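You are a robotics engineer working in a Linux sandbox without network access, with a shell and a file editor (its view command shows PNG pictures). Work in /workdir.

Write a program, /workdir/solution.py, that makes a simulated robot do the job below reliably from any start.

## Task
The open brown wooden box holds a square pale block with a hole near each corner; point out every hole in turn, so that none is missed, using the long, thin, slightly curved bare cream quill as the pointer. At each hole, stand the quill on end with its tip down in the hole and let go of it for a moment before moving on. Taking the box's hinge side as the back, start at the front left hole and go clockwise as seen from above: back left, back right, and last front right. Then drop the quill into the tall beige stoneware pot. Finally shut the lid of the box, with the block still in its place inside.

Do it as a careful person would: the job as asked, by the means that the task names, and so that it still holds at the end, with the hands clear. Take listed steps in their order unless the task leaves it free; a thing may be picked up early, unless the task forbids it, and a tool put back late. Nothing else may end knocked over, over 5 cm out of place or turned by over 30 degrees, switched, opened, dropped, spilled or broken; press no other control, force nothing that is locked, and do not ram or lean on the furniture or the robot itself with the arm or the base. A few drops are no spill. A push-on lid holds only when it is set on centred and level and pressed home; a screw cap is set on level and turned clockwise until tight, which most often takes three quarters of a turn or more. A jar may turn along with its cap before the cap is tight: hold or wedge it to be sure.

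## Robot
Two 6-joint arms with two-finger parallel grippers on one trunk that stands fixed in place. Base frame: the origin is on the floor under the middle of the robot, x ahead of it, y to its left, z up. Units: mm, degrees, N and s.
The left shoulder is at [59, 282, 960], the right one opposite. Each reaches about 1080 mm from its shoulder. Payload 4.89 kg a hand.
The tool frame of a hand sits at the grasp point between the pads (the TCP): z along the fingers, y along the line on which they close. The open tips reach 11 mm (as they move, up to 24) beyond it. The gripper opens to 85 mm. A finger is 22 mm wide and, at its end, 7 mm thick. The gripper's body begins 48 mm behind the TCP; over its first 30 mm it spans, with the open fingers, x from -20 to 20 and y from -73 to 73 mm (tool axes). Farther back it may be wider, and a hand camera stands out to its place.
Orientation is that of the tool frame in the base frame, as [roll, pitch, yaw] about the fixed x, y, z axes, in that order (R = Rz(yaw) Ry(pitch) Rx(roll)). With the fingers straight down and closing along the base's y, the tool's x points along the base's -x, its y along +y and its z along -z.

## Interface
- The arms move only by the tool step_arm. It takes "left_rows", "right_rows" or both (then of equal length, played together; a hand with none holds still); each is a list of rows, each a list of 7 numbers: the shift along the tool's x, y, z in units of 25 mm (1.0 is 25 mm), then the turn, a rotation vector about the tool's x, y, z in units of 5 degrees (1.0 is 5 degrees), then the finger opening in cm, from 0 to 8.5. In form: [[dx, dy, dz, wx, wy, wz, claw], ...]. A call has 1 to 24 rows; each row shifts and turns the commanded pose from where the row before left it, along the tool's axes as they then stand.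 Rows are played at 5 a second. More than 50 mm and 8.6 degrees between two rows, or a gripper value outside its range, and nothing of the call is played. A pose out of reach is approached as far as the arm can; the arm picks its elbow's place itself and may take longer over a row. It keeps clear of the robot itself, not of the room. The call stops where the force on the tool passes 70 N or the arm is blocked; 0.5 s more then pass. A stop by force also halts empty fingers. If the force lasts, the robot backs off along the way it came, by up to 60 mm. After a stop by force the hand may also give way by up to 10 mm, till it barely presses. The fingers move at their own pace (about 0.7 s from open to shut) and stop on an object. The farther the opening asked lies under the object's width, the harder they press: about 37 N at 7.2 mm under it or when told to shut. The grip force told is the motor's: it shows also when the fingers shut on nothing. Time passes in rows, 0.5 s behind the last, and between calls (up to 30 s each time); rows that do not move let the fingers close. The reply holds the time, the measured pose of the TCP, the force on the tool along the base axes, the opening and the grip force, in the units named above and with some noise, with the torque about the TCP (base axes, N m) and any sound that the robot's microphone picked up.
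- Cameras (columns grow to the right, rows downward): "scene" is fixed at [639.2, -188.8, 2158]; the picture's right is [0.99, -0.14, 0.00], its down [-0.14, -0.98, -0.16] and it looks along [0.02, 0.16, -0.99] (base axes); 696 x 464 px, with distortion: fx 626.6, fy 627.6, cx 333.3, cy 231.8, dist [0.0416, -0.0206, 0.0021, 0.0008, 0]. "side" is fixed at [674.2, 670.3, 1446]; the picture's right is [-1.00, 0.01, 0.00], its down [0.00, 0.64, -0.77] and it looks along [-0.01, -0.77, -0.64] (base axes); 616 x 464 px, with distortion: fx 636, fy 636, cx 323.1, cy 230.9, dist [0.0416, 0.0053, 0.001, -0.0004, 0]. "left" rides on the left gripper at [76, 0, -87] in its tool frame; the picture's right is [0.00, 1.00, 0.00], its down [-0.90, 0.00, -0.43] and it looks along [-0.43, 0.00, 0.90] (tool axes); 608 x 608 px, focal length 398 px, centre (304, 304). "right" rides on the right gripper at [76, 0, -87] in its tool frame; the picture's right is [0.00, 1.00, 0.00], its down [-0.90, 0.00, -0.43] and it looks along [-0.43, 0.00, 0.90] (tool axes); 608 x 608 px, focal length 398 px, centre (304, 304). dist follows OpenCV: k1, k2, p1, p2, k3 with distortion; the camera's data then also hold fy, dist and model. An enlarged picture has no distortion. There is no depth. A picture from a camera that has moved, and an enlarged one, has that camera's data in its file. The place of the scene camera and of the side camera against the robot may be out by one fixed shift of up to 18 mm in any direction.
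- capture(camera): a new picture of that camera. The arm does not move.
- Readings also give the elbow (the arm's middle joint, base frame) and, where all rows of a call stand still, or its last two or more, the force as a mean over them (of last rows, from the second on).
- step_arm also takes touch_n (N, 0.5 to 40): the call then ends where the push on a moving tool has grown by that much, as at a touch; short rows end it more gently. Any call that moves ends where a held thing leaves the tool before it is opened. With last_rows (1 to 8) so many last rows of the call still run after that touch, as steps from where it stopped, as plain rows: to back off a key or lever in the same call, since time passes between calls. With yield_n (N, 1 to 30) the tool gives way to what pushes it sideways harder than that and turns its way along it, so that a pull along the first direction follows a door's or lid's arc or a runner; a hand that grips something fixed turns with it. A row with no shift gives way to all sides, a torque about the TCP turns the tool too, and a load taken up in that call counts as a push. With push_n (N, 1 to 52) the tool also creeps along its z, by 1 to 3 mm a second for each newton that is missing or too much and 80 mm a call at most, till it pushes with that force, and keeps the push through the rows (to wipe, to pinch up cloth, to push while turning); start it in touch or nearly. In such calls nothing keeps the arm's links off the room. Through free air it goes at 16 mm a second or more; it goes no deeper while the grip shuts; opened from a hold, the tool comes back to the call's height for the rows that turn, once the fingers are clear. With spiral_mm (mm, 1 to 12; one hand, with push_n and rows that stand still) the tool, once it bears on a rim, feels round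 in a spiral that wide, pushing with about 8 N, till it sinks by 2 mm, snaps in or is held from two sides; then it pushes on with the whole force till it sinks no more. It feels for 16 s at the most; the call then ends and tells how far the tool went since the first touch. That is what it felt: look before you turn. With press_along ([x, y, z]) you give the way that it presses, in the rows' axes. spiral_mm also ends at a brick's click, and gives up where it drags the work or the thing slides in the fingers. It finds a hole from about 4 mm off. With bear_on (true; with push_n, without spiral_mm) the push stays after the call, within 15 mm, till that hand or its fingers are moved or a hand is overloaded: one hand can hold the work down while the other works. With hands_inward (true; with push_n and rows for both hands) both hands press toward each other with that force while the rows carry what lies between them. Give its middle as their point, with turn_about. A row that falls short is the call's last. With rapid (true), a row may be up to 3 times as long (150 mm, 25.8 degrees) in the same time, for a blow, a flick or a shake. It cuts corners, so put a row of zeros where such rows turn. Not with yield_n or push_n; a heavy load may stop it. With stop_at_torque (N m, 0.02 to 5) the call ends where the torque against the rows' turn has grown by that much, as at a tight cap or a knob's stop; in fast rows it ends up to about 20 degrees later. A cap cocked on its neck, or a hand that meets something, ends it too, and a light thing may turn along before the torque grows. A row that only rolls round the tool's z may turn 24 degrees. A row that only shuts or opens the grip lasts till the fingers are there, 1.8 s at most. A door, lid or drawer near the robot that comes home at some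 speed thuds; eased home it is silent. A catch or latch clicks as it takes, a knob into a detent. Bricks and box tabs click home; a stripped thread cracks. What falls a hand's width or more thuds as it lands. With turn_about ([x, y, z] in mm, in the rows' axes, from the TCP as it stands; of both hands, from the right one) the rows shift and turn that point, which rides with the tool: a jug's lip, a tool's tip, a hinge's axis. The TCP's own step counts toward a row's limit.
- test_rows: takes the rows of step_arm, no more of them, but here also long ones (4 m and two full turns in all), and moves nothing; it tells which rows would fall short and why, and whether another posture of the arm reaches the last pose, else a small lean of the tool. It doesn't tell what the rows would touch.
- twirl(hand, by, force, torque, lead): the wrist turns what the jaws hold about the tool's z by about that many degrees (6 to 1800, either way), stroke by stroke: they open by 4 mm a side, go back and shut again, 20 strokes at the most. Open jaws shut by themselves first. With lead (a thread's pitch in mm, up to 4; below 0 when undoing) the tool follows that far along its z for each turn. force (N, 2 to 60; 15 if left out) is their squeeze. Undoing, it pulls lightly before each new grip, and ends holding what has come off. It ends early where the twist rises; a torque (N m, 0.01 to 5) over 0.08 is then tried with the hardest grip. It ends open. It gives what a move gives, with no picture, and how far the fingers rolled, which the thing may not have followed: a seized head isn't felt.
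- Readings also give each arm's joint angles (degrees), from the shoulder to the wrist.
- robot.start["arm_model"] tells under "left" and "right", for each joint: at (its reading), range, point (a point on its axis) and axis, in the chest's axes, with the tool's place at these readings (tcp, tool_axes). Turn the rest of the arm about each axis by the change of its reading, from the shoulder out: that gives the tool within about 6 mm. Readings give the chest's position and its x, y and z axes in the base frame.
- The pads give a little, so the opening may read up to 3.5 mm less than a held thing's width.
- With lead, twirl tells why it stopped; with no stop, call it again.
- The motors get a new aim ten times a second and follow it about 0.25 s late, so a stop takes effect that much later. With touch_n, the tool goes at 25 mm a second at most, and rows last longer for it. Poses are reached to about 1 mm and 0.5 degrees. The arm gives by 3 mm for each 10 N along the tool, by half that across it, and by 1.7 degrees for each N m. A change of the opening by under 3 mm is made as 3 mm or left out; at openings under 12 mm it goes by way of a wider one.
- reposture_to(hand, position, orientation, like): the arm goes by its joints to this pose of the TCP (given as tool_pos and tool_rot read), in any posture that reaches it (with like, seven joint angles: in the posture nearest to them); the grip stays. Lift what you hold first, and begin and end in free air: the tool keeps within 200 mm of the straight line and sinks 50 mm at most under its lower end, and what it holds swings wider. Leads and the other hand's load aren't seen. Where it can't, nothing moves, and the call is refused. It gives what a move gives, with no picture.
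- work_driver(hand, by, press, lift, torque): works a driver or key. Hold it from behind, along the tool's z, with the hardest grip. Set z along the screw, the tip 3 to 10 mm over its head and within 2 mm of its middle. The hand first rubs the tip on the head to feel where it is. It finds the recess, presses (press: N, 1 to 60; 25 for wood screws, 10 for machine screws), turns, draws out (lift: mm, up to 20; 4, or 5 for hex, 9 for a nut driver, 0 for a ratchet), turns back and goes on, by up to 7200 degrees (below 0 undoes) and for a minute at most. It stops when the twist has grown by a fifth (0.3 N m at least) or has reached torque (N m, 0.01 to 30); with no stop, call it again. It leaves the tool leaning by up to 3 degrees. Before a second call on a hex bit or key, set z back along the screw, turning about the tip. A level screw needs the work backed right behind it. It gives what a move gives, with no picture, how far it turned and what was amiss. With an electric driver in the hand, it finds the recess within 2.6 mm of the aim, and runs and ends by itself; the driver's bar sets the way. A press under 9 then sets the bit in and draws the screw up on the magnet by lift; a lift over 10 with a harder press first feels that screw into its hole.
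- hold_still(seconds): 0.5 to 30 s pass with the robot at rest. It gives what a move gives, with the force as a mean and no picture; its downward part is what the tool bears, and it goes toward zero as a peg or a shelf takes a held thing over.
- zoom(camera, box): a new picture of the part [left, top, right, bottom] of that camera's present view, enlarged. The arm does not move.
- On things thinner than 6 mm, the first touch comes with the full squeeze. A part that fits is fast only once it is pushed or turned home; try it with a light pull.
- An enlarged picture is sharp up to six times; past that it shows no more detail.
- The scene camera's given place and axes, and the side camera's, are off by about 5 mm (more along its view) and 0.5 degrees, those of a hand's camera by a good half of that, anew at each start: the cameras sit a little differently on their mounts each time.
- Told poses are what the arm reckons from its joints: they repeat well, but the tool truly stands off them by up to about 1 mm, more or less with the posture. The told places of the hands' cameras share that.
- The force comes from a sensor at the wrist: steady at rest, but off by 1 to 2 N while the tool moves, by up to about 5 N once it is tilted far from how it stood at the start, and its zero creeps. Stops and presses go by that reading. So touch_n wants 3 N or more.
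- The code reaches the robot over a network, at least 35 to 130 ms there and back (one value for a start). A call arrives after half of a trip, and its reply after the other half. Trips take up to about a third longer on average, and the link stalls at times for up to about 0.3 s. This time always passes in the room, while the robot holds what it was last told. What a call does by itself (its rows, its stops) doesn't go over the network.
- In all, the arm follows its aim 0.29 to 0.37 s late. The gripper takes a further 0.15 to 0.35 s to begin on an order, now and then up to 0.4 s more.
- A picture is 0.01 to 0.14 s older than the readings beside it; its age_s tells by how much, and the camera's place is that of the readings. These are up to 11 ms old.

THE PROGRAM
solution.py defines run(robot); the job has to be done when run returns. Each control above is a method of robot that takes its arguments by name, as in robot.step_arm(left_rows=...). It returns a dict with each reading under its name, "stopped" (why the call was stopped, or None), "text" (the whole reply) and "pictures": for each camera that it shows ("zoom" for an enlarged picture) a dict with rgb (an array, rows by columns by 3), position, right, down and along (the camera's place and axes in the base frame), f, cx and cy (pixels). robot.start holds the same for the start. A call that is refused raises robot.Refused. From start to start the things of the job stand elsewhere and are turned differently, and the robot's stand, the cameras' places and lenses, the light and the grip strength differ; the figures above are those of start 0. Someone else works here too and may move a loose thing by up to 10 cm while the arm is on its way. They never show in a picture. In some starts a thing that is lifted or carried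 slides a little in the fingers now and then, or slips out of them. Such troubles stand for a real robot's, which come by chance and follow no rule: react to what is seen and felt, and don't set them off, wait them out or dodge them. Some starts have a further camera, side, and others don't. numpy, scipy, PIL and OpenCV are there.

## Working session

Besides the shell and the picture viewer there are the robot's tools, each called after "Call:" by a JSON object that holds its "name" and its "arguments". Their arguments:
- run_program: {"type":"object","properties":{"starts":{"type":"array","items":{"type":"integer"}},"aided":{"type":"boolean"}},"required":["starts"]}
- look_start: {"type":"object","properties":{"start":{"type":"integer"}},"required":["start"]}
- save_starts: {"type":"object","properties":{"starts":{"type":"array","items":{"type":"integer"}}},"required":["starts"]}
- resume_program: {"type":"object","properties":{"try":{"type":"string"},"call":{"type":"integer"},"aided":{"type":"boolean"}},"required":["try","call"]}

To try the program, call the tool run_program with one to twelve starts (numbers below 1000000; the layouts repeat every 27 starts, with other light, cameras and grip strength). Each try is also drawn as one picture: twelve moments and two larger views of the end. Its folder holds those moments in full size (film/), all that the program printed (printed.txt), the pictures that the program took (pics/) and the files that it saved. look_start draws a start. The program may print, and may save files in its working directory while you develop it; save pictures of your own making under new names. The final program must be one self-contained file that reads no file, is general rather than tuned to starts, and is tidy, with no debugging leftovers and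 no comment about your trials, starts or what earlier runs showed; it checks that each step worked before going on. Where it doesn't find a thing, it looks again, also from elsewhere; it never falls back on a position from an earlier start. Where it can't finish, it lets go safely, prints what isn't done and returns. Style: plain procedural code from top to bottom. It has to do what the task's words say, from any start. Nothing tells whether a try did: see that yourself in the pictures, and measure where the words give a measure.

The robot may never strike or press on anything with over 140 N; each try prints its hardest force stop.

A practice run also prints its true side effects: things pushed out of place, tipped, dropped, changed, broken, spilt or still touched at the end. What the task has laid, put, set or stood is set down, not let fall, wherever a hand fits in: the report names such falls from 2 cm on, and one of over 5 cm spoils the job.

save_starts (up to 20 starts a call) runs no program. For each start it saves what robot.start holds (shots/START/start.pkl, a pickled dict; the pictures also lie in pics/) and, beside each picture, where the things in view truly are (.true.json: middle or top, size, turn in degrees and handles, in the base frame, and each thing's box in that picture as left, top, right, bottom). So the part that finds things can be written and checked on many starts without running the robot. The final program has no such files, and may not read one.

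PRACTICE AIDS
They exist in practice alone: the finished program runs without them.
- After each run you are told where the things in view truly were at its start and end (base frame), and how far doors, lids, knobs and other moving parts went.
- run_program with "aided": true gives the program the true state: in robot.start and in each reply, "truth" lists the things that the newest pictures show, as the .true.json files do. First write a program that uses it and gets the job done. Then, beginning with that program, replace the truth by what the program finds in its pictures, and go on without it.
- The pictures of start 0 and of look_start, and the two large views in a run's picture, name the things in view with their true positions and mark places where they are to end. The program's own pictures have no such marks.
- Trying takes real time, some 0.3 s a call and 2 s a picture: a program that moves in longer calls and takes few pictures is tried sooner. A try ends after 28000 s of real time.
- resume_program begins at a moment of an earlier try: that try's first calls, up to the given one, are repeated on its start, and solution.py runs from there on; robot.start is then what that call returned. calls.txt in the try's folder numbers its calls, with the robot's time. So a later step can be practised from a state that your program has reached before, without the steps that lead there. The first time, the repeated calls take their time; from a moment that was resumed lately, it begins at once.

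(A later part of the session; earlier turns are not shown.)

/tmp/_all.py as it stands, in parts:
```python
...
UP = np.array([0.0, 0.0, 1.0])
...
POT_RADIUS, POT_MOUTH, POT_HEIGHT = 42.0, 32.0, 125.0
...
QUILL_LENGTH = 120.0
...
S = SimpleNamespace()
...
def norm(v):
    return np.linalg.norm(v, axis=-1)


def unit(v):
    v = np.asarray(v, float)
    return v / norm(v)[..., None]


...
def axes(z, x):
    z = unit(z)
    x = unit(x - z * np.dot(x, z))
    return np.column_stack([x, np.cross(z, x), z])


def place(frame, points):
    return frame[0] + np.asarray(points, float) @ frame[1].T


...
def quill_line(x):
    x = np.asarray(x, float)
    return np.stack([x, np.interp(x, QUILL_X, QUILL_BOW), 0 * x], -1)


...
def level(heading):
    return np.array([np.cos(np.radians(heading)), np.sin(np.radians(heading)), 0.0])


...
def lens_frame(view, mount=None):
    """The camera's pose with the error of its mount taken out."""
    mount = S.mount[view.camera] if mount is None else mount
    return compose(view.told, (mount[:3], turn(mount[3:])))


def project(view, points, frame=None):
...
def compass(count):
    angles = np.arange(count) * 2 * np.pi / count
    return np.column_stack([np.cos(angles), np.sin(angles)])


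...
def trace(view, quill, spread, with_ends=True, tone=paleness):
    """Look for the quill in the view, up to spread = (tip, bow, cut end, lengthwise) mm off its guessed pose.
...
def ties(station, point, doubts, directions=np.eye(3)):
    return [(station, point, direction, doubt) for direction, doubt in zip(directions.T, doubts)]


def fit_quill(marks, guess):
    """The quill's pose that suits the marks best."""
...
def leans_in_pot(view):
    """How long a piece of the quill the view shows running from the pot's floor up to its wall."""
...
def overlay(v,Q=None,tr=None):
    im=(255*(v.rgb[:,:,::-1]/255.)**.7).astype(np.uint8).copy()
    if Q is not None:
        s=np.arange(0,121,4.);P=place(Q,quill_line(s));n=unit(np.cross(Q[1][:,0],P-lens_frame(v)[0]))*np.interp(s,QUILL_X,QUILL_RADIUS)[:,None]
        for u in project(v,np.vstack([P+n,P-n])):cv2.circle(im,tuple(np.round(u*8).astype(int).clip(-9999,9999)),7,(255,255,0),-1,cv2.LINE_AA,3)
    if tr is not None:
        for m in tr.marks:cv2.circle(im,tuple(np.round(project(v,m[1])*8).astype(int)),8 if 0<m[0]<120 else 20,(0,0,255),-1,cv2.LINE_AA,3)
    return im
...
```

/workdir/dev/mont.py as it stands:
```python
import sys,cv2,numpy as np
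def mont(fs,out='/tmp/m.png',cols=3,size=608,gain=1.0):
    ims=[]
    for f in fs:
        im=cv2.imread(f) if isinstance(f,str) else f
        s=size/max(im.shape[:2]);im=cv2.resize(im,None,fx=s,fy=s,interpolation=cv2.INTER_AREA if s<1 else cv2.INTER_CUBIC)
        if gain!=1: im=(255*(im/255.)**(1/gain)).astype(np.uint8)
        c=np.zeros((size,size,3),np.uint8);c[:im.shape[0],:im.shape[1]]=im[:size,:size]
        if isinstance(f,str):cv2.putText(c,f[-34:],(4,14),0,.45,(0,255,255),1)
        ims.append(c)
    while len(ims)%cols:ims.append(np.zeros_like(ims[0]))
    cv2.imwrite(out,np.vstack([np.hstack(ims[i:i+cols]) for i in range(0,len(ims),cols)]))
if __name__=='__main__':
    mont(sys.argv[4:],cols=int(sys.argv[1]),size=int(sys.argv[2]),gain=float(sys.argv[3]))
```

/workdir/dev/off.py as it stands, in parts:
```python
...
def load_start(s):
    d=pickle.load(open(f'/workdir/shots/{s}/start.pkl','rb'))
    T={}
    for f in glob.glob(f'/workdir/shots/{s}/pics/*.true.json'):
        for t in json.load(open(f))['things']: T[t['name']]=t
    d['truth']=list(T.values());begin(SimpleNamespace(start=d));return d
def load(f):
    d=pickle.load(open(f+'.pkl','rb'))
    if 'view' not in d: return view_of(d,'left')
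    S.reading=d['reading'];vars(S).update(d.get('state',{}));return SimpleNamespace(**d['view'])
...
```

```bash
cd /workdir; sed -n 1,115p dev/p5_pick.py
```

```text
# ---------------------------------------------------------------- taking the quill

def held_quill():
    return compose(pose_of(S.holder), S.grasp)


def upright_pose(grasp, tip, heading):
    """The tool's pose that holds the quill on end with its tip at the point, the fingers pointing at the heading."""
    orientation = axes(UP, level(heading)) @ axes(tangent(grasp, 20), UP).T
    return tip - orientation @ grasp[0], orientation


def hole_heading(hand, grasp, number):
    """The heading at which the hand can best stand the quill in the hole, or None."""
    hole, best = place(S.block, HOLES[number]), (3.0, None)
    straight = heading_of(S.box[1][:, 0])
    for heading in straight + np.arange(-60, 61, 5):
        joints = [solve_arm(hand, upright_pose(grasp, hole + height * UP, heading)) for height in (-HOLE_DEPTH, HOVER)]
        if all(q is not None for q in joints):
            balls = arm_balls(hand, joints[0], GRIP_OPENING)[0]
            room = min((room_distance(balls[:, :3]) - balls[:, 3]).min(), (balls[:, 2] - balls[:, 3]).min() - S.table - 15)
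            merit = min(room, 12) + 0.1 * min(joints[0][2], joints[1][2], 45) - 0.03 * abs(heading - straight)
            if room > 2 and merit > best[0]:
                best = merit, heading
    return best[1]


def pot_entry(hand, grasp):
    """The heading at which the hand gets the upright quill deepest into the pot, and the tip's place then; or None."""
    straight = heading_of(S.pot - S.arms[hand].base)
    for height, heading in itertools.product(range(12, 75, 4), straight + np.array([0, 20, -20, 40, -40, 60, -60, 80, -80])):
        tip = np.array([*S.pot[:2], S.table + height])
        poses = [upright_pose(grasp, tip + rise * UP, heading) for rise in (0, 50, POT_HEIGHT + 35 - height)]
        if all(is_free(hand, pose, PICK_OPENING, (40, 7, 0, -99)) for pose in poses):
            return heading, tip
    return None


def suits(hand, grasp, goal):
    """Whether the hand, so holding the quill, can take it to the goal: a hole's number or "pot"."""
    if grasp[0][0] < 55:
        return False
    return (pot_entry(hand, grasp) if goal == "pot" else hole_heading(hand, grasp, goal)) is not None


def lying_pose(quill, station, lean, swerve):
    """The tool's pose that pinches the lying quill at the station, and the quill's pose in the fingers then.

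    The fingers lean towards the tip; with a swerve near 180 the hand is turned round.
    """
    point = place(quill, quill_line(station)) * [1, 1, 0] + S.table * UP
    ahead = unit(turn(swerve * UP) @ -tangent(quill, station) * [1, 1, 0])
    orientation = axes(ahead * np.sin(np.radians(lean)) - UP * np.cos(np.radians(lean)), ahead)
    pose = point - orientation @ [-FINGER_HALF * np.sign(lean), 0, FINGER_END], orientation
    spin = turn(((swerve + 90) % 180 - 90) * UP)
    return pose, compose(inverse(pose), (point + spin @ (quill[0] - point), spin @ quill[1]))


def gets_down_to(hand, pose):
    resting = arm_balls(OTHER[hand], solve_arm(OTHER[hand], S.home[OTHER[hand]]), 85)[0]
    return all(is_free(hand, shifted(pose, rise * UP), PICK_OPENING, (-5, 4, 15, -99), resting) for rise in (0, 80, 40))


def working_grip(quill, goal):
    """A hand and a grip near the cut end, leaning so that the fingers will slope down over the box's rim; or None."""
    hands = nearest_hands(S.pot if goal == "pot" else S.block[0])
    for lean, hand in itertools.product((20, 15, 26), hands):
        pose, grasp = lying_pose(quill, GRIP_STATION, lean, 0)
        if gets_down_to(hand, pose) and suits(hand, grasp, goal):
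            return hand, (GRIP_STATION, lean, 0)
    return None


def any_grip(quill, stations=(60, 80, 40, 100, 20, 110, 10)):
    """A hand and a grip that will do to carry the quill to a handier place; or None."""
    leans = 0, 12, -12, 25, -25, 40, -40, 55
    for off, lean, station, about, hand in itertools.product((0, 12, -12, 24, -24), leans, stations, (0, 180), HANDS):
        if gets_down_to(hand, lying_pose(quill, station, lean, about + off)[0]):
            return hand, (station, lean, about + off)
    return None


def choose_grip(quill, goal):
    """After a miss another part of the quill is tried, since it may have sunk partly between two planks."""
    other_parts = ((), (116, 110), (4, 10), (60, 70, 50))[S.misses % 4]
    choice = any_grip(quill, other_parts) or working_grip(quill, goal) or any_grip(quill)
    if choice is None:
        raise Trouble("no hand can get at the quill")
    return choice


def quill_in(view, frame, half):
    """The quill's pose if it lies on that part of the bench in the camera's present view; else None."""
    for guess in spot_quill(view, frame, half):
        quill = identify_quill(look_closely(view.camera, place(guess, quill_line([0, QUILL_LENGTH])), 22), guess)
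        if quill is not None:
            return quill
    return None


def find_quill():
    """The pose of the quill, which lies on the bench unless it has fallen into the box or against something."""
    by_box = S.lost is None or norm((S.lost - S.block[0])[:2]) < 120
    middle = S.block[0] if by_box else np.array([*S.lost[:2], S.block[0][2]])
    in_box = S.lost is not None and np.all(np.abs(local(S.box, S.lost)[:2]) < BOX_HALF + 10)
    quill = find_fallen(middle) if in_box else None
    for count, view in enumerate(overviews(S.lost) if quill is None else ()):
        quill = quill_in(view, *footprint(view, S.table + 2))
        if quill is None and count == 2 and S.lost is not None and not in_box:
            quill = find_fallen(middle)
        if quill is not None:
            break
    if quill is None:
```

```bash
cd /workdir; python3 dev/mont.py 4 400 1 runs/057_start4021/029_trouble.png runs/057_start4021/030_trouble.png runs/057_start4021/031_trouble.png runs/057_start4021/020_pot.png runs/057_start4021/044_search.png runs/057_start4021/045_search.png runs/057_start4021/046_search.png runs/057_start4021/047_search.png; cat dev/p3_block.py
```

```text
# ---------------------------------------------------------------- the block and its holes

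def round_openings(view, frame, half, radius, step):
    """Centres of the dark round openings of that radius in the frame's plane, the clearest first."""
    image, grid = top_view(view, frame, half, step)
    grey = cv2.GaussianBlur(np.nan_to_num(image.mean(2)) + 8, (0, 0), 1.0)
    shade, size = np.log(grey), radius / step
    rises = [moved(shade, u * (size + 3.2)) - moved(shade, u * (size - 3.2)) for u in compass(16)]
    score = np.tanh(np.sort(rises, 0)[2:10] / 0.4).mean(0)
    centres, rays, radii = [], compass(48), size + np.arange(-5.2, 5.2, 0.2)
    for i, j in peaks(cv2.GaussianBlur(score, (0, 0), 1.0), 8, 16, 0.12):
        spokes = np.array([i, j])[:, None, None] + rays.T[:, :, None] * radii
        edge = radii[np.gradient(ndimage.map_coordinates(grey, spokes, mode="nearest"), axis=1).argmax(1)]
        fit = optimize.least_squares(lambda c: rays @ c[:2] + c[2] - edge, [0, 0, size], loss="cauchy", f_scale=0.4)
        RAW.append((grid[i, j], score[i, j], np.median(np.abs(fit.fun)), fit.x[2] * step))
        if np.median(np.abs(fit.fun)) < 0.42 and abs(fit.x[2] / size - 1) < 0.1:
            centres.append(grid[i, j] + frame[1][:, :2] @ fit.x[:2] * step)
    return np.reshape(centres, (-1, 3))


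def spot_block(view):
    """Likely frames of the block: places where four dark dots make a square of the right size."""
    image, grid = top_view(view, *footprint(view, S.table + BLOCK_TOP), 1.0)
    shade = cv2.GaussianBlur(np.log(image.mean(2) + 8), (0, 0), 1.0)
    dots = np.nan_to_num(np.min([moved(shade, 6 * u) for u in compass(8)], 0) - shade, nan=-1)
    dots = ndimage.maximum_filter(np.tanh(dots / 0.3), 3)
    spins = [turn(yaw * UP) for yaw in range(-45, 45, 3)]
    scores = np.array([np.sort([moved(dots, hole) for hole in HOLES @ spin.T], 0)[:2].mean(0) for spin in spins])
    scores = ndimage.gaussian_filter(scores, 1, mode="nearest")
    RAW.extend((grid[i, j], scores[:, i, j].max()) for i, j in peaks(scores.max(0), 3, 40, 0.0))
    return [(grid[i, j], spins[scores[:, i, j].argmax()]) for i, j in peaks(scores.max(0), 2, 40, 0.35)]


def spot_pot(view):
    return round_openings(view, *footprint(view, S.table + POT_HEIGHT), POT_MOUTH, 1.25)


def sight_holes(view, doubt):
    """The holes seen in the view, as {number: place}, taking the block to be within the doubt (mm)."""
    spots, best = round_openings(view, S.block, [26 + doubt] * 2, HOLE_RADIUS, 0.25), {}
    for spin, spot, hole in itertools.product(sorted(range(-12, 13, 3), key=abs), spots, HOLES):
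        if norm(spot - place(S.block, hole)) < doubt:
            gaps = norm(spots[:, None] - place((spot, S.block[1] @ turn(spin * UP)), HOLES - hole))
            found = {k: spots[gaps[:, k].argmin()] for k in range(4) if gaps[:, k].min() < 1 + 0.1 * doubt}
            best = max(best, found, key=len)
    return best


def move_block(block):
    """Take the block, and the box with it, to be in this place."""
    S.box, S.block = compose(block, compose(inverse(S.block), S.box)), block


def adjust():
    """Fit the block's place and the errors of the hand cameras' mounts to all sightings of holes."""
    def unpack(x):
        return (S.block[0] + x[:3], S.block[1] @ turn(x[3] * UP)), dict(zip(HANDS, x[4:].reshape(2, 6)))

    def misfit(x):
        block, mounts = unpack(x)
        parts = [x[4:] / np.tile([2.5, 2.5, 2.5, 0.3, 0.3, 0.3], 2)]
        for view, numbers, pixels, weight in S.sightings:
            scale = norm(block[0] - view.told[0]) / view.focal[0]
            seen = project(view, place(block, HOLES[numbers]), lens_frame(view, mounts[view.camera]))
            parts.append(((seen - pixels) * scale * weight / 0.4).ravel())
        return np.concatenate(parts + [[(block[0][2] - BENCH_HEIGHT - BLOCK_TOP) / 4]])

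    fit = optimize.least_squares(misfit, np.r_[np.zeros(4), S.mount["left"], S.mount["right"]], loss="soft_l1", f_scale=2)
    block, mounts = unpack(fit.x)
    move_block(block)
    S.table = block[0][2] - BLOCK_TOP
    S.mount.update(mounts)


def follow_block(view, doubt=8, least=2):
    """Correct the block's place if the view shows enough of its holes: it lies loose and may have been nudged."""
    found = sight_holes(view, doubt)
    if len(found) >= least:
        model, seen = HOLES[list(found)], local(S.block, np.array(list(found.values())))
        a, b = model - model.mean(0), seen - seen.mean(0)
        spin = turn(np.degrees(np.arctan2(np.cross(a, b)[:, 2].sum(), (a * b).sum())) * UP)
        S.block = compose(S.block, (seen.mean(0) - spin @ model.mean(0), spin))
    return len(found) >= least


def outline_merit(view, image, corners):
    """How well the outline around these corners parts dark wood inside from paler things outside."""
    hull = cv2.convexHull(project(view, corners).astype(np.float32))[:, 0]
    sides, scale = np.roll(hull, -1, 0) - hull, view.focal[0] / norm(corners.mean(0) - view.told[0])
    points = hull[:, None] + np.linspace(0.04, 0.96, 20)[:, None] * sides[:, None]
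    outward = 1.3 * scale * unit(sides[:, None, ::-1] * [1, -1] + 1e-6)
    step = np.nan_to_num(sample(image, points + outward) - sample(image, points - outward))
    return np.tanh(np.maximum(step, -0.2)).mean(1) @ norm(sides) / scale / 500


def measure_box(views, angles, quarters=(0,)):
    """Fit the box and the angle of its lid to the views; the hinge may lie so many quarter turns farther round."""
    images = [smoothed(view, S.block[0], 0.9) for view in views]
    images = [(view, paleness(image) / 0.12, np.log(image.mean(2) + 6) / 0.5) for view, image in zip(views, images)]
    cube = np.array(list(itertools.product((0, 1), repeat=3)))
    mouth = [*BOX_WALL - BOX_HALF, BOX_HEIGHT - 1] + cube * [*2 * (BOX_HALF - BOX_WALL), 0]
    lid = [0.5 - LID_LENGTH, 0.5 - BOX_HALF[1], 0.5] + cube * [LID_LENGTH - 5, 2 * BOX_HALF[1] - 1, LID_THICKNESS - 1]

    def frame(state):
        return compose(S.box, (np.array([*state[:2], 0.0]), turn(state[2] * UP)))

    def merit(state):
        outlines = place(frame(state), mouth), place(lid_frame(state[3], frame(state)), lid)
        return np.mean([outline_merit(view, light, outlines[0]) * (state[3] > 45) + outline_merit(view, pale, outlines[1])
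                        for view, pale, light in images])

    shifts = np.vstack([[0, 0], 3 * compass(6), 6 * compass(10)])
    states = [np.array([*shift, 90.0 * quarter, angle]) for quarter in quarters for angle in angles for shift in shifts]
    state = max(states, key=merit)
    for step in (2.0, 2.0, 1.0, 1.0, 0.5):
        state = max(state + step * np.array(list(itertools.product((0, -1, 1), repeat=4))) * [1, 1, 0.6, 1], key=merit)
    quality = merit(state)
    DBG('box', *views, state, quality)
    RAW.append([round(float(max(merit(s) for s in states if s[2] == 90 * q)), 2) for q in quarters])
    S.box, S.lid = frame(state), state[3]
    return round(state[2] / 90), quality


def watching_pose(hand):
    """Where this hand's camera looks into the box from the side while the other hand works."""
    for aside, height in ((250, 285), (275, 305), (300, 330), (200, 330)):
        eye = place(S.block, [-50, -S.arms[hand].sign * aside, height])
        pose = viewing_pose(hand, eye, S.block[0] + 60 * UP, 70)
        if pose is not None:
            return pose
    return None


def close_pose(hand):
    """Where the camera sees the holes from as near, and with the hand turned, as it will be at work."""
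    for heading, slant in itertools.product(sorted(range(-45, 46, 15), key=abs), (45, 55)):
        ahead = level(heading_of(S.box[1][:, 0]) + heading)
        orientation = axes(ahead * np.sin(np.radians(slant)) - UP * np.cos(np.radians(slant)), -UP)
        pose = place(S.block, [10, 0, 0]) - 112 * ahead + 135 * UP - orientation @ LENS, orientation
        if is_free(hand, pose, S.opening[hand], (15, 10, 0, 0)):
            return pose
    return None


def take_sighting(hand, pose, weight):
    """Look at the holes from the pose and learn from them; tells whether they were seen."""
    if pose is None:
        return False
    travel(hand, pose)
    view = look_closely(hand, place(S.block, HOLES), 22)
    found = sight_holes(view, 18)
    DBG('cal', hand, view, found)
    if len(found) >= 2:
        S.sightings.append((view, list(found), project(view, np.array(list(found.values()))), weight))
        adjust()
    return len(found) >= 2


def overviews(first=None):
    """Pictures of the bench from above, taken from one place after another, the first over the given point."""
    nearby = [] if first is None else [("left" if first[1] > 0 else "right", first[0] - 40, first[1], 40, 0)]
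    for hand, x, y, ahead, roll in nearby + list(LOOKOUTS):
        eye = np.array([x, y, S.table + 420])
        pose = viewing_pose(hand, eye, eye + [ahead, 0, -420], roll)
        if pose is not None and hand != S.holder:
            travel(hand, pose)
            DBG('over', look(hand))
            yield look(hand)


def find_block():
    """The block's frame, with x turned away from the robot."""
    before = S.block
    for view in overviews():
        for block in spot_block(view):
            S.block = block
            found = len(sight_holes(look_closely(view.camera, place(block, HOLES), 15), 6)) >= 3
            S.block = before
            if found:
                return block
    raise Trouble("the block with the holes isn't found")


def find_box():
    """Find the block, learn from its holes how the hand cameras are mounted, and measure the box around it."""
    S.block = find_block()
    S.box, S.sightings, views = shifted(S.block, -BLOCK_TOP * UP), [], []
    for hand in HANDS:
        seen = 0
        for offset, roll in (((-70, 60, 340), 0), ((-60, 200, 300), -60), ((-40, 100, 300), 150)):
            eye = S.block[0] + np.array(offset) * [1, -S.arms[hand].sign, 1]
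            if take_sighting(hand, viewing_pose(hand, eye, S.block[0] + 25 * UP, roll), 1):
                seen += 1
                views.append(look(hand))
        if seen < 2:
            raise Trouble("the %s camera doesn't see the holes" % hand)
    quarters, quality = measure_box(views, range(75, 106, 3), range(4))
    if quality < 0.6:
        raise Trouble("the open box isn't seen around the block")
    S.block = S.block[0], S.block[1] @ turn(90 * quarters * UP)
    S.sightings = [(view, (np.array(numbers) + quarters) % 4, *rest) for view, numbers, *rest in S.sightings]
    for hand in HANDS[::-1]:
        set_fingers(hand, PICK_OPENING)
        take_sighting(hand, close_pose(hand), 3)
        take_sighting(hand, watching_pose(hand), 3)
        set_fingers(hand, 85)
    DBG('block', S.block[0], heading_of(S.block[1][:, 0]), S.mount['left'], S.mount['right'])


def post_watcher(watcher):
    """Put this hand's camera where it looks into the box from the side."""
    pose = watching_pose(watcher)
    if pose is None:
        raise Trouble("the %s camera can't be placed to watch" % watcher)
    set_fingers(watcher, 85)
    if norm(pose[0] - pose_of(watcher)[0]) > 15:
        travel(watcher, pose)


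def check_box(watcher):
    """See that the box stands where it did; if it doesn't, find it again and tell so."""
    post_watcher(watcher)
    if any(follow_block(look_closely(watcher, place(S.block, HOLES), 14 + doubt), doubt, least)
           for doubt, least in ((8, 2), (24, 3))):
        return
    DBG('noblock', look(watcher))
    before, (middle, spin) = S.block, find_block()
    quarters = round((heading_of(before[1][:, 0]) - heading_of(spin[:, 0])) / 90)
    move_block((middle, spin @ turn(90 * quarters * UP)))
    if S.standing is not None:
        S.standing = compose(S.block, compose(inverse(before), S.standing))
    post_watcher(watcher)
    if norm(S.block[0] - before[0]) > 6:
        raise Trouble("the box has been moved")


def measure_lid(hand):
    """See with both cameras how far the lid stands open, this hand moving first; tells whether it is made out."""
    before = S.box, S.lid
    for watcher in (hand, OTHER[hand]):
        post_watcher(watcher)
    if measure_box([look(watcher) for watcher in HANDS], range(48, 109, 3))[1] > 0.5:
        return True
    S.box, S.lid = before
    return False


def follow_pot(view):
    """Correct the pot's place by its mouth in the view; tells whether it is seen near where it was."""
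    found = round_openings(view, (np.array([*S.pot[:2], S.table + POT_HEIGHT]), np.eye(3)), [160, 160], POT_MOUTH, 1.25)
    DBG('pot', view, found, S.pot)
    if len(found):
        S.pot = found[norm(found - S.pot).argmin()]
    return len(found) > 0


def pot_watching_pose(hand):
    """Where this hand's camera looks into the pot from its own side."""
    for aside, ahead, height in itertools.product((200, 280, 360, 440), (-40, -120, -200), (260, 330)):
        eye = S.pot + [ahead, -S.arms[hand].sign * aside, height]
        pose = viewing_pose(hand, eye, S.pot + 20 * UP, 70, other_balls(hand))
        if pose is not None and route(hand, pose) is not None:
            return pose
    return None


def find_pot():
    """Find the pot's mouth, and make sure of its height by seeing it from a second place."""
    for view in overviews():
        for mouth in spot_pot(view):
            S.pot, hand = mouth, view.camera
            eye = lens_frame(view)[0]
            for aside in (130, -130):
                pose = viewing_pose(hand, (eye + mouth) / 2 * [1, 1, 0] + [-90, aside, eye[2]], mouth, 0)
                if pose is not None:
                    travel(hand, pose)
                    if follow_pot(look(hand)) and norm(S.pot - mouth) < 6:
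                        return
                    S.pot = mouth
            S.pot = None
    raise Trouble("the pot isn't found")
```

View /tmp/m.png

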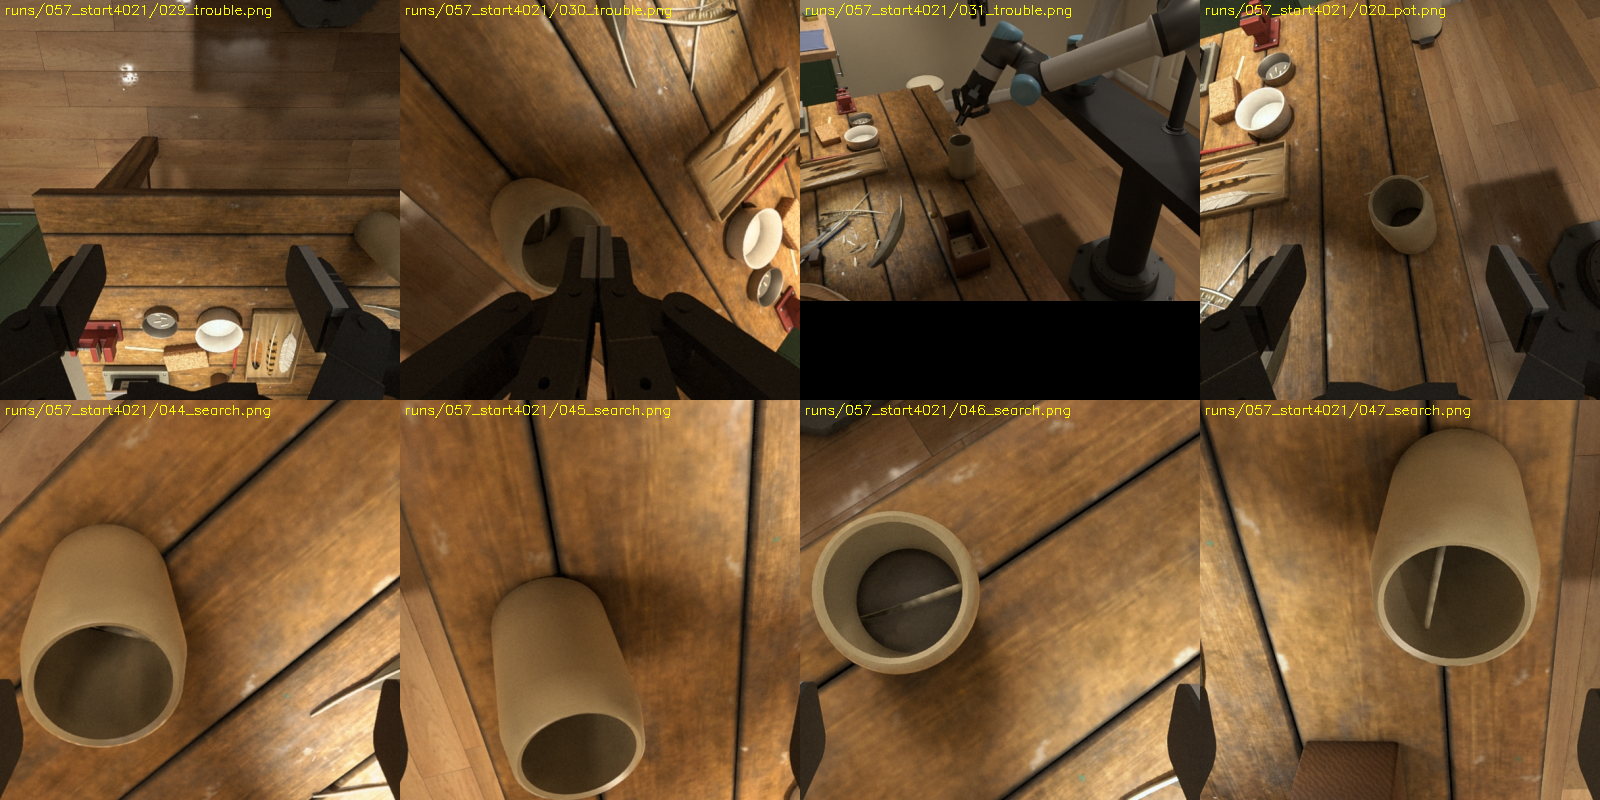

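```bash
cd /workdir; cat dev/off.py dev/stub.py dev/dbg.py dev/mk.sh; grep -n "left the tool" runs/057_start4021/calls.txt | head; awk 'NR>=70 && NR<=100' runs/057_start4021/calls.txt | cut -c1-140
```

```text
import sys;sys.path.insert(0,"/workdir/dev")
import glob,os,json
_src=''.join(open(f).read() for f in sorted(glob.glob('/workdir/dev/p[0-9]_*.py')))+open('/workdir/dev/dbg.py').read()
open('/tmp/_all.py','w').write(_src)
exec(compile(_src,'/tmp/_all.py','exec'))
def load_start(s):
    d=pickle.load(open(f'/workdir/shots/{s}/start.pkl','rb'))
    T={}
    for f in glob.glob(f'/workdir/shots/{s}/pics/*.true.json'):
        for t in json.load(open(f))['things']: T[t['name']]=t
    d['truth']=list(T.values());begin(SimpleNamespace(start=d));return d
def load(f):
    d=pickle.load(open(f+'.pkl','rb'))
    if 'view' not in d: return view_of(d,'left')
    S.reading=d['reading'];vars(S).update(d.get('state',{}));return SimpleNamespace(**d['view'])
from mont import mont
"""python3 dev/stub.py START [state.pkl] > stub: defines resume(robot) that rebuilds S for a resumed try"""
import sys,pickle,base64,zlib
from types import SimpleNamespace
d=pickle.load(open(f'/workdir/shots/{sys.argv[1]}/start.pkl','rb'))
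base={k:d[k] for k in('arm_model','chest position')}
st=pickle.load(open(sys.argv[2],'rb'))['state'] if len(sys.argv)>2 else {}
blob=base64.b64encode(zlib.compress(pickle.dumps((base,st)))).decode()
print(f'''
def resume(robot):
    import base64,zlib
    base,st=pickle.loads(zlib.decompress(base64.b64decode("{blob}")))
    r=robot.hold_still(seconds=0.5)
    pics={{c:robot.capture(camera=c)['pictures'][c] for c in HANDS}}
    begin(SimpleNamespace(start={{**r,**base,'pictures':pics}}))
    S.robot=robot
    vars(S).update(st)
    S.opening={{h:float(round(r[h+'_gripper_width'])) if r[h+'_gripper_width']<84 else 85.0 for h in HANDS}}
''')


# ---- development helpers
import pickle
np.set_printoptions(precision=2,suppress=True,linewidth=200)
def keep(name,v):
    cv2.imwrite(name+'.png',v.rgb[:,:,::-1]);pickle.dump(dict(view=vars(v),reading={k:x for k,x in S.reading.items() if k not in('pictures','arm_model','text')},mount=S.mount,opening=S.opening),open(name+'.pkl','wb'));return v
def truth(r,name):
    for x in r.get('truth',[]):
        if x['name']==name:return x
def qtruth(cams=('left','right','side','scene')):
    for c in cams:
        t=truth(S.robot.capture(camera=c),'curved long quill')
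        if t:return t
def qframe(t):
    R=turn([0,0,t['yaw']]);R=R@turn([0,0,180])@turn([0,0,0]);x=-R[:,0];R=turn([0,0,t['yaw']])@turn([180,0,0])
    return np.array(t['centre'])-R@[60,1.5,0],R
def aided_world(r):
    h=np.array(truth(r,'first jig hole')['top'])+[19,-19,0]
    S.box=(np.array([h[0],h[1],760.]),np.eye(3));S.block=(np.array([h[0],h[1],783.]),np.eye(3))
    S.pot=np.array([*truth(r,'stoneware feather pot')['centre'][:2],885.])
def say(h,*a):
    r=S.reading;LOG(*a,'|',h,'F',r[h+'_force'],'w',r[h+'_gripper_width'],r[h+'_grasp_force'])
def tool(az,th,roll=0): return turn([0,0,az])@turn([0,180-th,0])@turn([0,0,roll])
_n=[0]
def DBG(tag,*a):
    vs=[x for x in a if isinstance(x,SimpleNamespace) and hasattr(x,'rgb')]
    names=[]
    for v in vs:
        _n[0]+=1;names.append('%03d_%s'%(_n[0],tag))
        if hasattr(S.robot,'capture'):keep(names[-1],v)
    LOG(tag,*[n[:3] for n in names],*[(list(x) if isinstance(x,dict) else x) for x in a if not(isinstance(x,SimpleNamespace) and hasattr(x,'rgb'))])
def keep(name,v):
    st={k:x for k,x in vars(S).items() if k not in('robot','reading','views','sightings','arms')}
    cv2.imwrite(name+'.png',v.rgb[:,:,::-1]);pickle.dump(dict(view=vars(v),reading={k:x for k,x in S.reading.items() if k not in('pictures','arm_model','text')},state=st),open(name+'.pkl','wb'));return v
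def overlay(v,Q=None,tr=None):
    im=(255*(v.rgb[:,:,::-1]/255.)**.7).astype(np.uint8).copy()
    if Q is not None:
        s=np.arange(0,121,4.);P=place(Q,quill_line(s));n=unit(np.cross(Q[1][:,0],P-lens_frame(v)[0]))*np.interp(s,QUILL_X,QUILL_RADIUS)[:,None]
        for u in project(v,np.vstack([P+n,P-n])):cv2.circle(im,tuple(np.round(u*8).astype(int).clip(-9999,9999)),7,(255,255,0),-1,cv2.LINE_AA,3)
    if tr is not None:
        for m in tr.marks:cv2.circle(im,tuple(np.round(project(v,m[1])*8).astype(int)),8 if 0<m[0]<120 else 20,(0,0,255),-1,cv2.LINE_AA,3)
    return im
RAW=[]

def LOG(*a):
    a=[round(float(x),2) if isinstance(x,(float,np.floating)) else x for x in a]
    if hasattr(S.robot,'capture'):
        with open('log.txt','a') as f:print('%.0f'%S.reading['t'],*a,file=f)
    else:print(*a)
def TROUBLE(step,t):
    LOG('TROUBLE',step,t)
    if hasattr(S.robot,'capture'):
        for c in S.views:
            if c!='scene':DBG('trouble',view_of(S.robot.capture(camera=c)['pictures'][c],c))
        q=qtruth();LOG('TRUTH',q and (q['centre'],q['yaw'],q['tilt']))
#!/bin/bash
cd /workdir; cat dev/p[0-9]_*.py dev/dbg.py "$@" > solution.py; python3 -c "import ast;ast.parse(open('solution.py').read())"
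70 142.6 s step_arm
71 145.2 s step_arm
72 146.7 s step_arm
73 149.0 s step_arm
74 153.4 s step_arm
75 156.7 s step_arm
76 156.8 s capture
77 156.8 s capture
78 156.9 s capture
79 157.0 s capture
80 158.5 s step_arm
81 160.0 s step_arm
82 161.8 s step_arm
83 167.3 s step_arm
84 172.7 s step_arm
85 172.7 s capture
86 172.8 s capture
87 174.5 s zoom
88 174.6 s zoom
89 180.2 s step_arm
90 184.6 s step_arm
91 184.7 s capture
92 184.8 s capture
93 186.4 s zoom
94 186.6 s zoom
95 186.7 s zoom
96 191.2 s step_arm
97 191.2 s capture
98 191.3 s capture
99 192.9 s zoom
100 193.1 s zoom
```

Call:
{"name": "save_starts", "arguments": {"starts": [4021]}}

```text
shots/4021: start.pkl, pics/000_scene.true.json, pics/000_right.true.json, pics/000_left.true.json, pics/000_side.true.json
```

```bash
cd /workdir; cat > /tmp/t.py <<'E'
exec(open('/workdir/dev/off.py').read()); load_start(4021)
ims=[]
for n in ('046_search','047_search'):
    v=load('runs/057_start4021/'+n)
    print(S.pot,S.table,lens_frame(v)[0])
    im=(255*(v.rgb[:,:,::-1]/255.)**.5).astype(np.uint8).copy()
    for r,z,c in ((32,125,(0,255,0)),(37,125,(0,255,0)),(36,5,(255,255,0)),(42,0,(0,0,255))):
        P=np.column_stack([S.pot[:2]+r*compass(40),np.full(40,S.table+z)])
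        for u in project(v,P):cv2.circle(im,tuple(np.round(u*8).astype(int)),7,c,-1,cv2.LINE_AA,3)
    u=project(v,S.pot-40*UP).astype(int);x0,y0=max(u[0]-170,0),max(u[1]-170,0);x0=min(x0,im.shape[1]-340);y0=min(y0,im.shape[0]-340)
    ims.append(cv2.resize(im[y0:y0+340,x0:x0+340],(700,700)))
cv2.imwrite('/tmp/m.png',np.hstack(ims))
vs=[load('runs/057_start4021/%03d_search'%k) for k in (44,45,46,47)]
g=np.array([679,-123,814.]);
best=None
for az in range(0,360,20):
    a=unit(level(az)*66+UP*98);q=(g-60*a,axes(a,UP)[:,[2,0,1]])
    tr=[trace(v,q,(10,4,10,6),True,brightness) for v in vs[2:]]
    s=sum(t.seen for t in tr)
    if best is None or s>best[0]:best=s,q,tr
q=fit_quill([m for t in best[2] for m in t.marks]+ties(60,g,[5,5,5]),best[1])
print(best[0],[list(t.ends) for t in best[2]],place(q,quill_line([0,60,120]))-[*S.pot[:2],S.table])
E
python3 /tmp/t.py; python3 - <<'E'
import json,glob
for f in glob.glob('/workdir/shots/4021/pics/*.true.json')[:1]:
    for t in json.load(open(f))['things']:
        if 'pot' in t['name']:print(t)
E
```

```text
[ 674.38 -120.22  884.36] 759.361262721148 [ 700.34 -108.26 1122.89]
[ 674.38 -120.22  884.36] 759.361262721148 [ 666.49 -263.73 1079.21]
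149.5 [[], []] [[ -8.84 -36.88   6.6 ]
 [  3.66  -6.47  56.86]
 [ 14.91  28.75 104.21]]
{'name': 'stoneware feather pot', 'centre': [675.0, -120.0, 822.0], 'size': [84.0, 84.0, 125.0], 'yaw': 76.0, 'tilt': 0, 'foot_top_z': [760.0, 885.0], 'box': [227, 206, 270, 276]}
```

View /tmp/m.png

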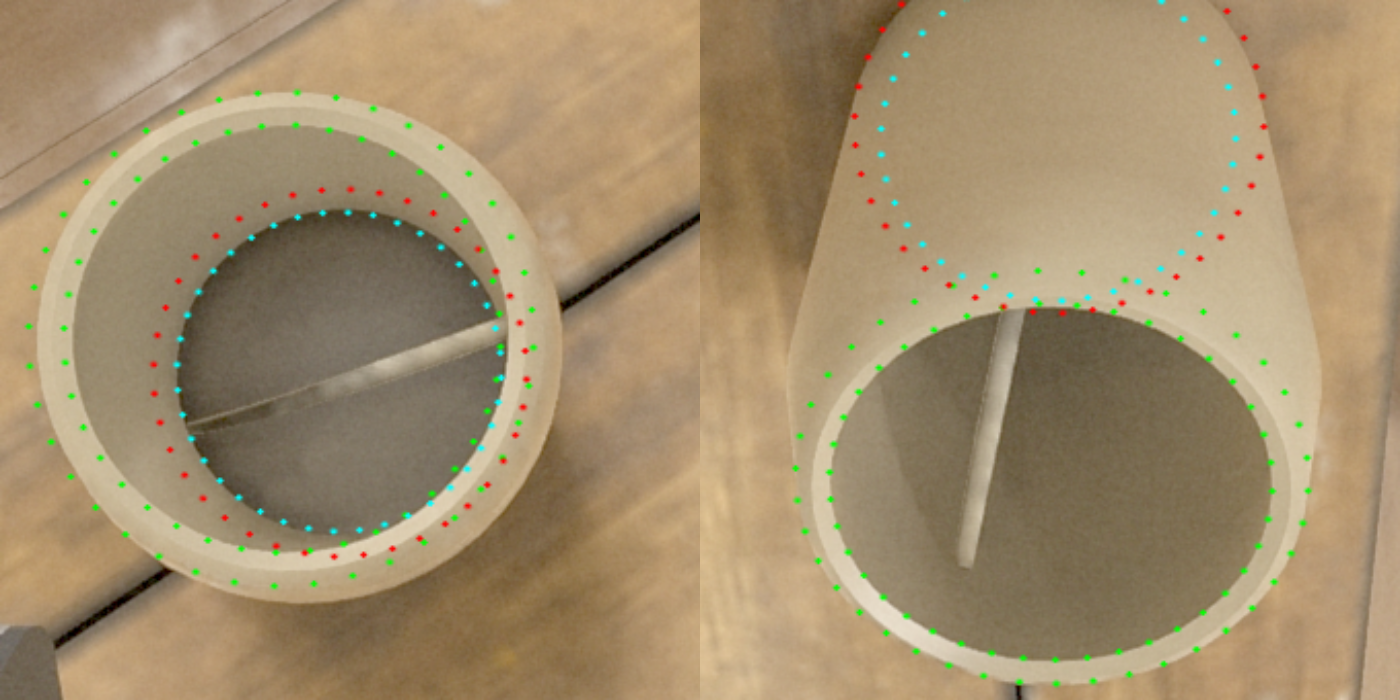

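```bash
cd /workdir; mkdir -p dev/v3; cp dev/p*.py dev/v3/; cat dev/ed.py; ls runs/*/*inpot.pkl | wc -l; cat > /tmp/t.py <<'E'
exec(open('/workdir/dev/off.py').read()); load_start(4021)
def leaning(view):
    found=[]
    for (x, y), back in itertools.product(compass(14), (0, 17, 34)):
        outward = np.array([x, y, 0])
        tip, span = S.pot - back * outward - (POT_HEIGHT - 6) * UP, back + 33
        guess = tip, axes(span * outward + np.sqrt(QUILL_LENGTH ** 2 - span ** 2) * UP, outward)[:, [2, 0, 1]]
        seen = trace(view, guess, (14, 4, 8, 0), False, brightness)
        found.append((seen.seen + 0.3 * back, seen, guess, back))
    _, seen, guess, back = max(found, key=lambda entry: entry[0])
    known = [m for s in (0, 60, 120) for m in ties(s, place(guess, quill_line(s)), [8, 8, 2])]
    return seen, fit_quill(seen.marks + known, guess), back
import time
fs=sorted(glob.glob('runs/05[5-7]*/*inpot.pkl'))[:23]+['runs/057_start4021/046_search.pkl']
ims=[]
for f in fs:
    v=load(f[:-4]);t=time.time()
    seen,q,back=leaning(v);t=time.time()-t
    import io,contextlib
    with contextlib.redirect_stdout(io.StringIO()): old=leans_in_pot(v)
    P=place(q,quill_line([0,120]))-[*S.pot[:2],S.table]
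    print(f[5:-4],old,seen.seen,seen.open,back,P.ravel(),norm(P[:,:2]),round(t,1))
    ims.append(cv2.resize(overlay(v,q),(260,260)))
cv2.imwrite('/tmp/m.png',np.vstack([np.hstack(ims[i:i+6]) for i in range(0,24,6)]))
E
python3 /tmp/t.py
```

```text
def sub(f,a,b,n=1):
    f='/workdir/dev/'+f;s=open(f).read();assert s.count(a)>=1,(f,a);open(f,'w').write(s.replace(a,b) if n==0 else s.replace(a,b,n))
def cut(f,a,b,new):
    f='/workdir/dev/'+f;s=open(f).read();i=s.index(a);j=s.index(b,i+1) if b else len(s);open(f,'w').write(s[:i]+new+s[j:])
92
057_start4016/050_inpot 111.5 105.0 109.5 0 [  3.38  -1.85   5.91 -25.64  15.11 121.1 ] [ 3.86 29.76] 1.7
057_start4017/044_inpot 112.5 103.0 103.0 0 [ -7.41   4.68   5.88 -22.49 -24.62 121.27] [ 8.76 33.34] 1.5
057_start4018/067_inpot 115.5 104.0 106.0 0 [ -0.47   1.99   6.25   4.27 -32.2  121.18] [ 2.04 32.48] 1.6
057_start4019/047_inpot 115.5 112.5 115.5 0 [ -2.91  -1.08   5.66   1.41  29.37 121.65] [ 3.1 29.4] 1.5
057_start4020/091_inpot 115.5 112.0 112.0 0 [ -0.77   0.66   5.87  21.56 -22.67 121.44] [ 1.02 31.29] 1.5
057_start4022/045_inpot 114.0 113.5 114.0 0 [  0.71  -1.81   5.83  -1.49  29.72 121.6 ] [ 1.95 29.76] 1.5
057_start4023/053_inpot 115.5 106.0 112.5 0 [ -0.14  -0.7    5.56 -12.19  29.05 121.19] [ 0.72 31.5 ] 1.5
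057_start4024/081_inpot 115.5 110.0 110.0 0 [  4.35  -3.98   6.34 -26.23  16.18 120.61] [ 5.9  30.82] 1.5
057_start4025/044_inpot 115.5 109.5 109.5 0 [  0.19   1.34   5.6  -28.26  16.25 121.22] [ 1.35 32.6 ] 1.5
057_start60020/045_inpot 112.0 105.5 109.5 0 [  4.01  -0.18   6.11 -24.62  17.45 121.3 ] [ 4.02 30.18] 1.5
057_start60022/065_inpot 115.5 112.0 112.0 0 [ -2.23   0.04   6.07  23.38  21.37 121.35] [ 2.23 31.67] 1.5
057_start4021/046_search 115.5 110.5 110.5 0 [ -0.41  -5.66   6.34  15.25  25.48 121.17] [ 5.67 29.7 ] 1.5Traceback (most recent call last):
  File "/tmp/t.py", line 24, in <module>
    cv2.imwrite('/tmp/m.png',np.vstack([np.hstack(ims[i:i+6]) for i in range(0,24,6)]))
                                        ~~~~~~~~~^^^^^^^^^^^^
    return _nx.concatenate(arrs, 1, dtype=dtype, casting=casting)
           ~~~~~~~~~~~~~~~^^^^^^^^^^^^^^^^^^^^^^^^^^^^^^^^^^^^^^^
ValueError: need at least one array to concatenate
```

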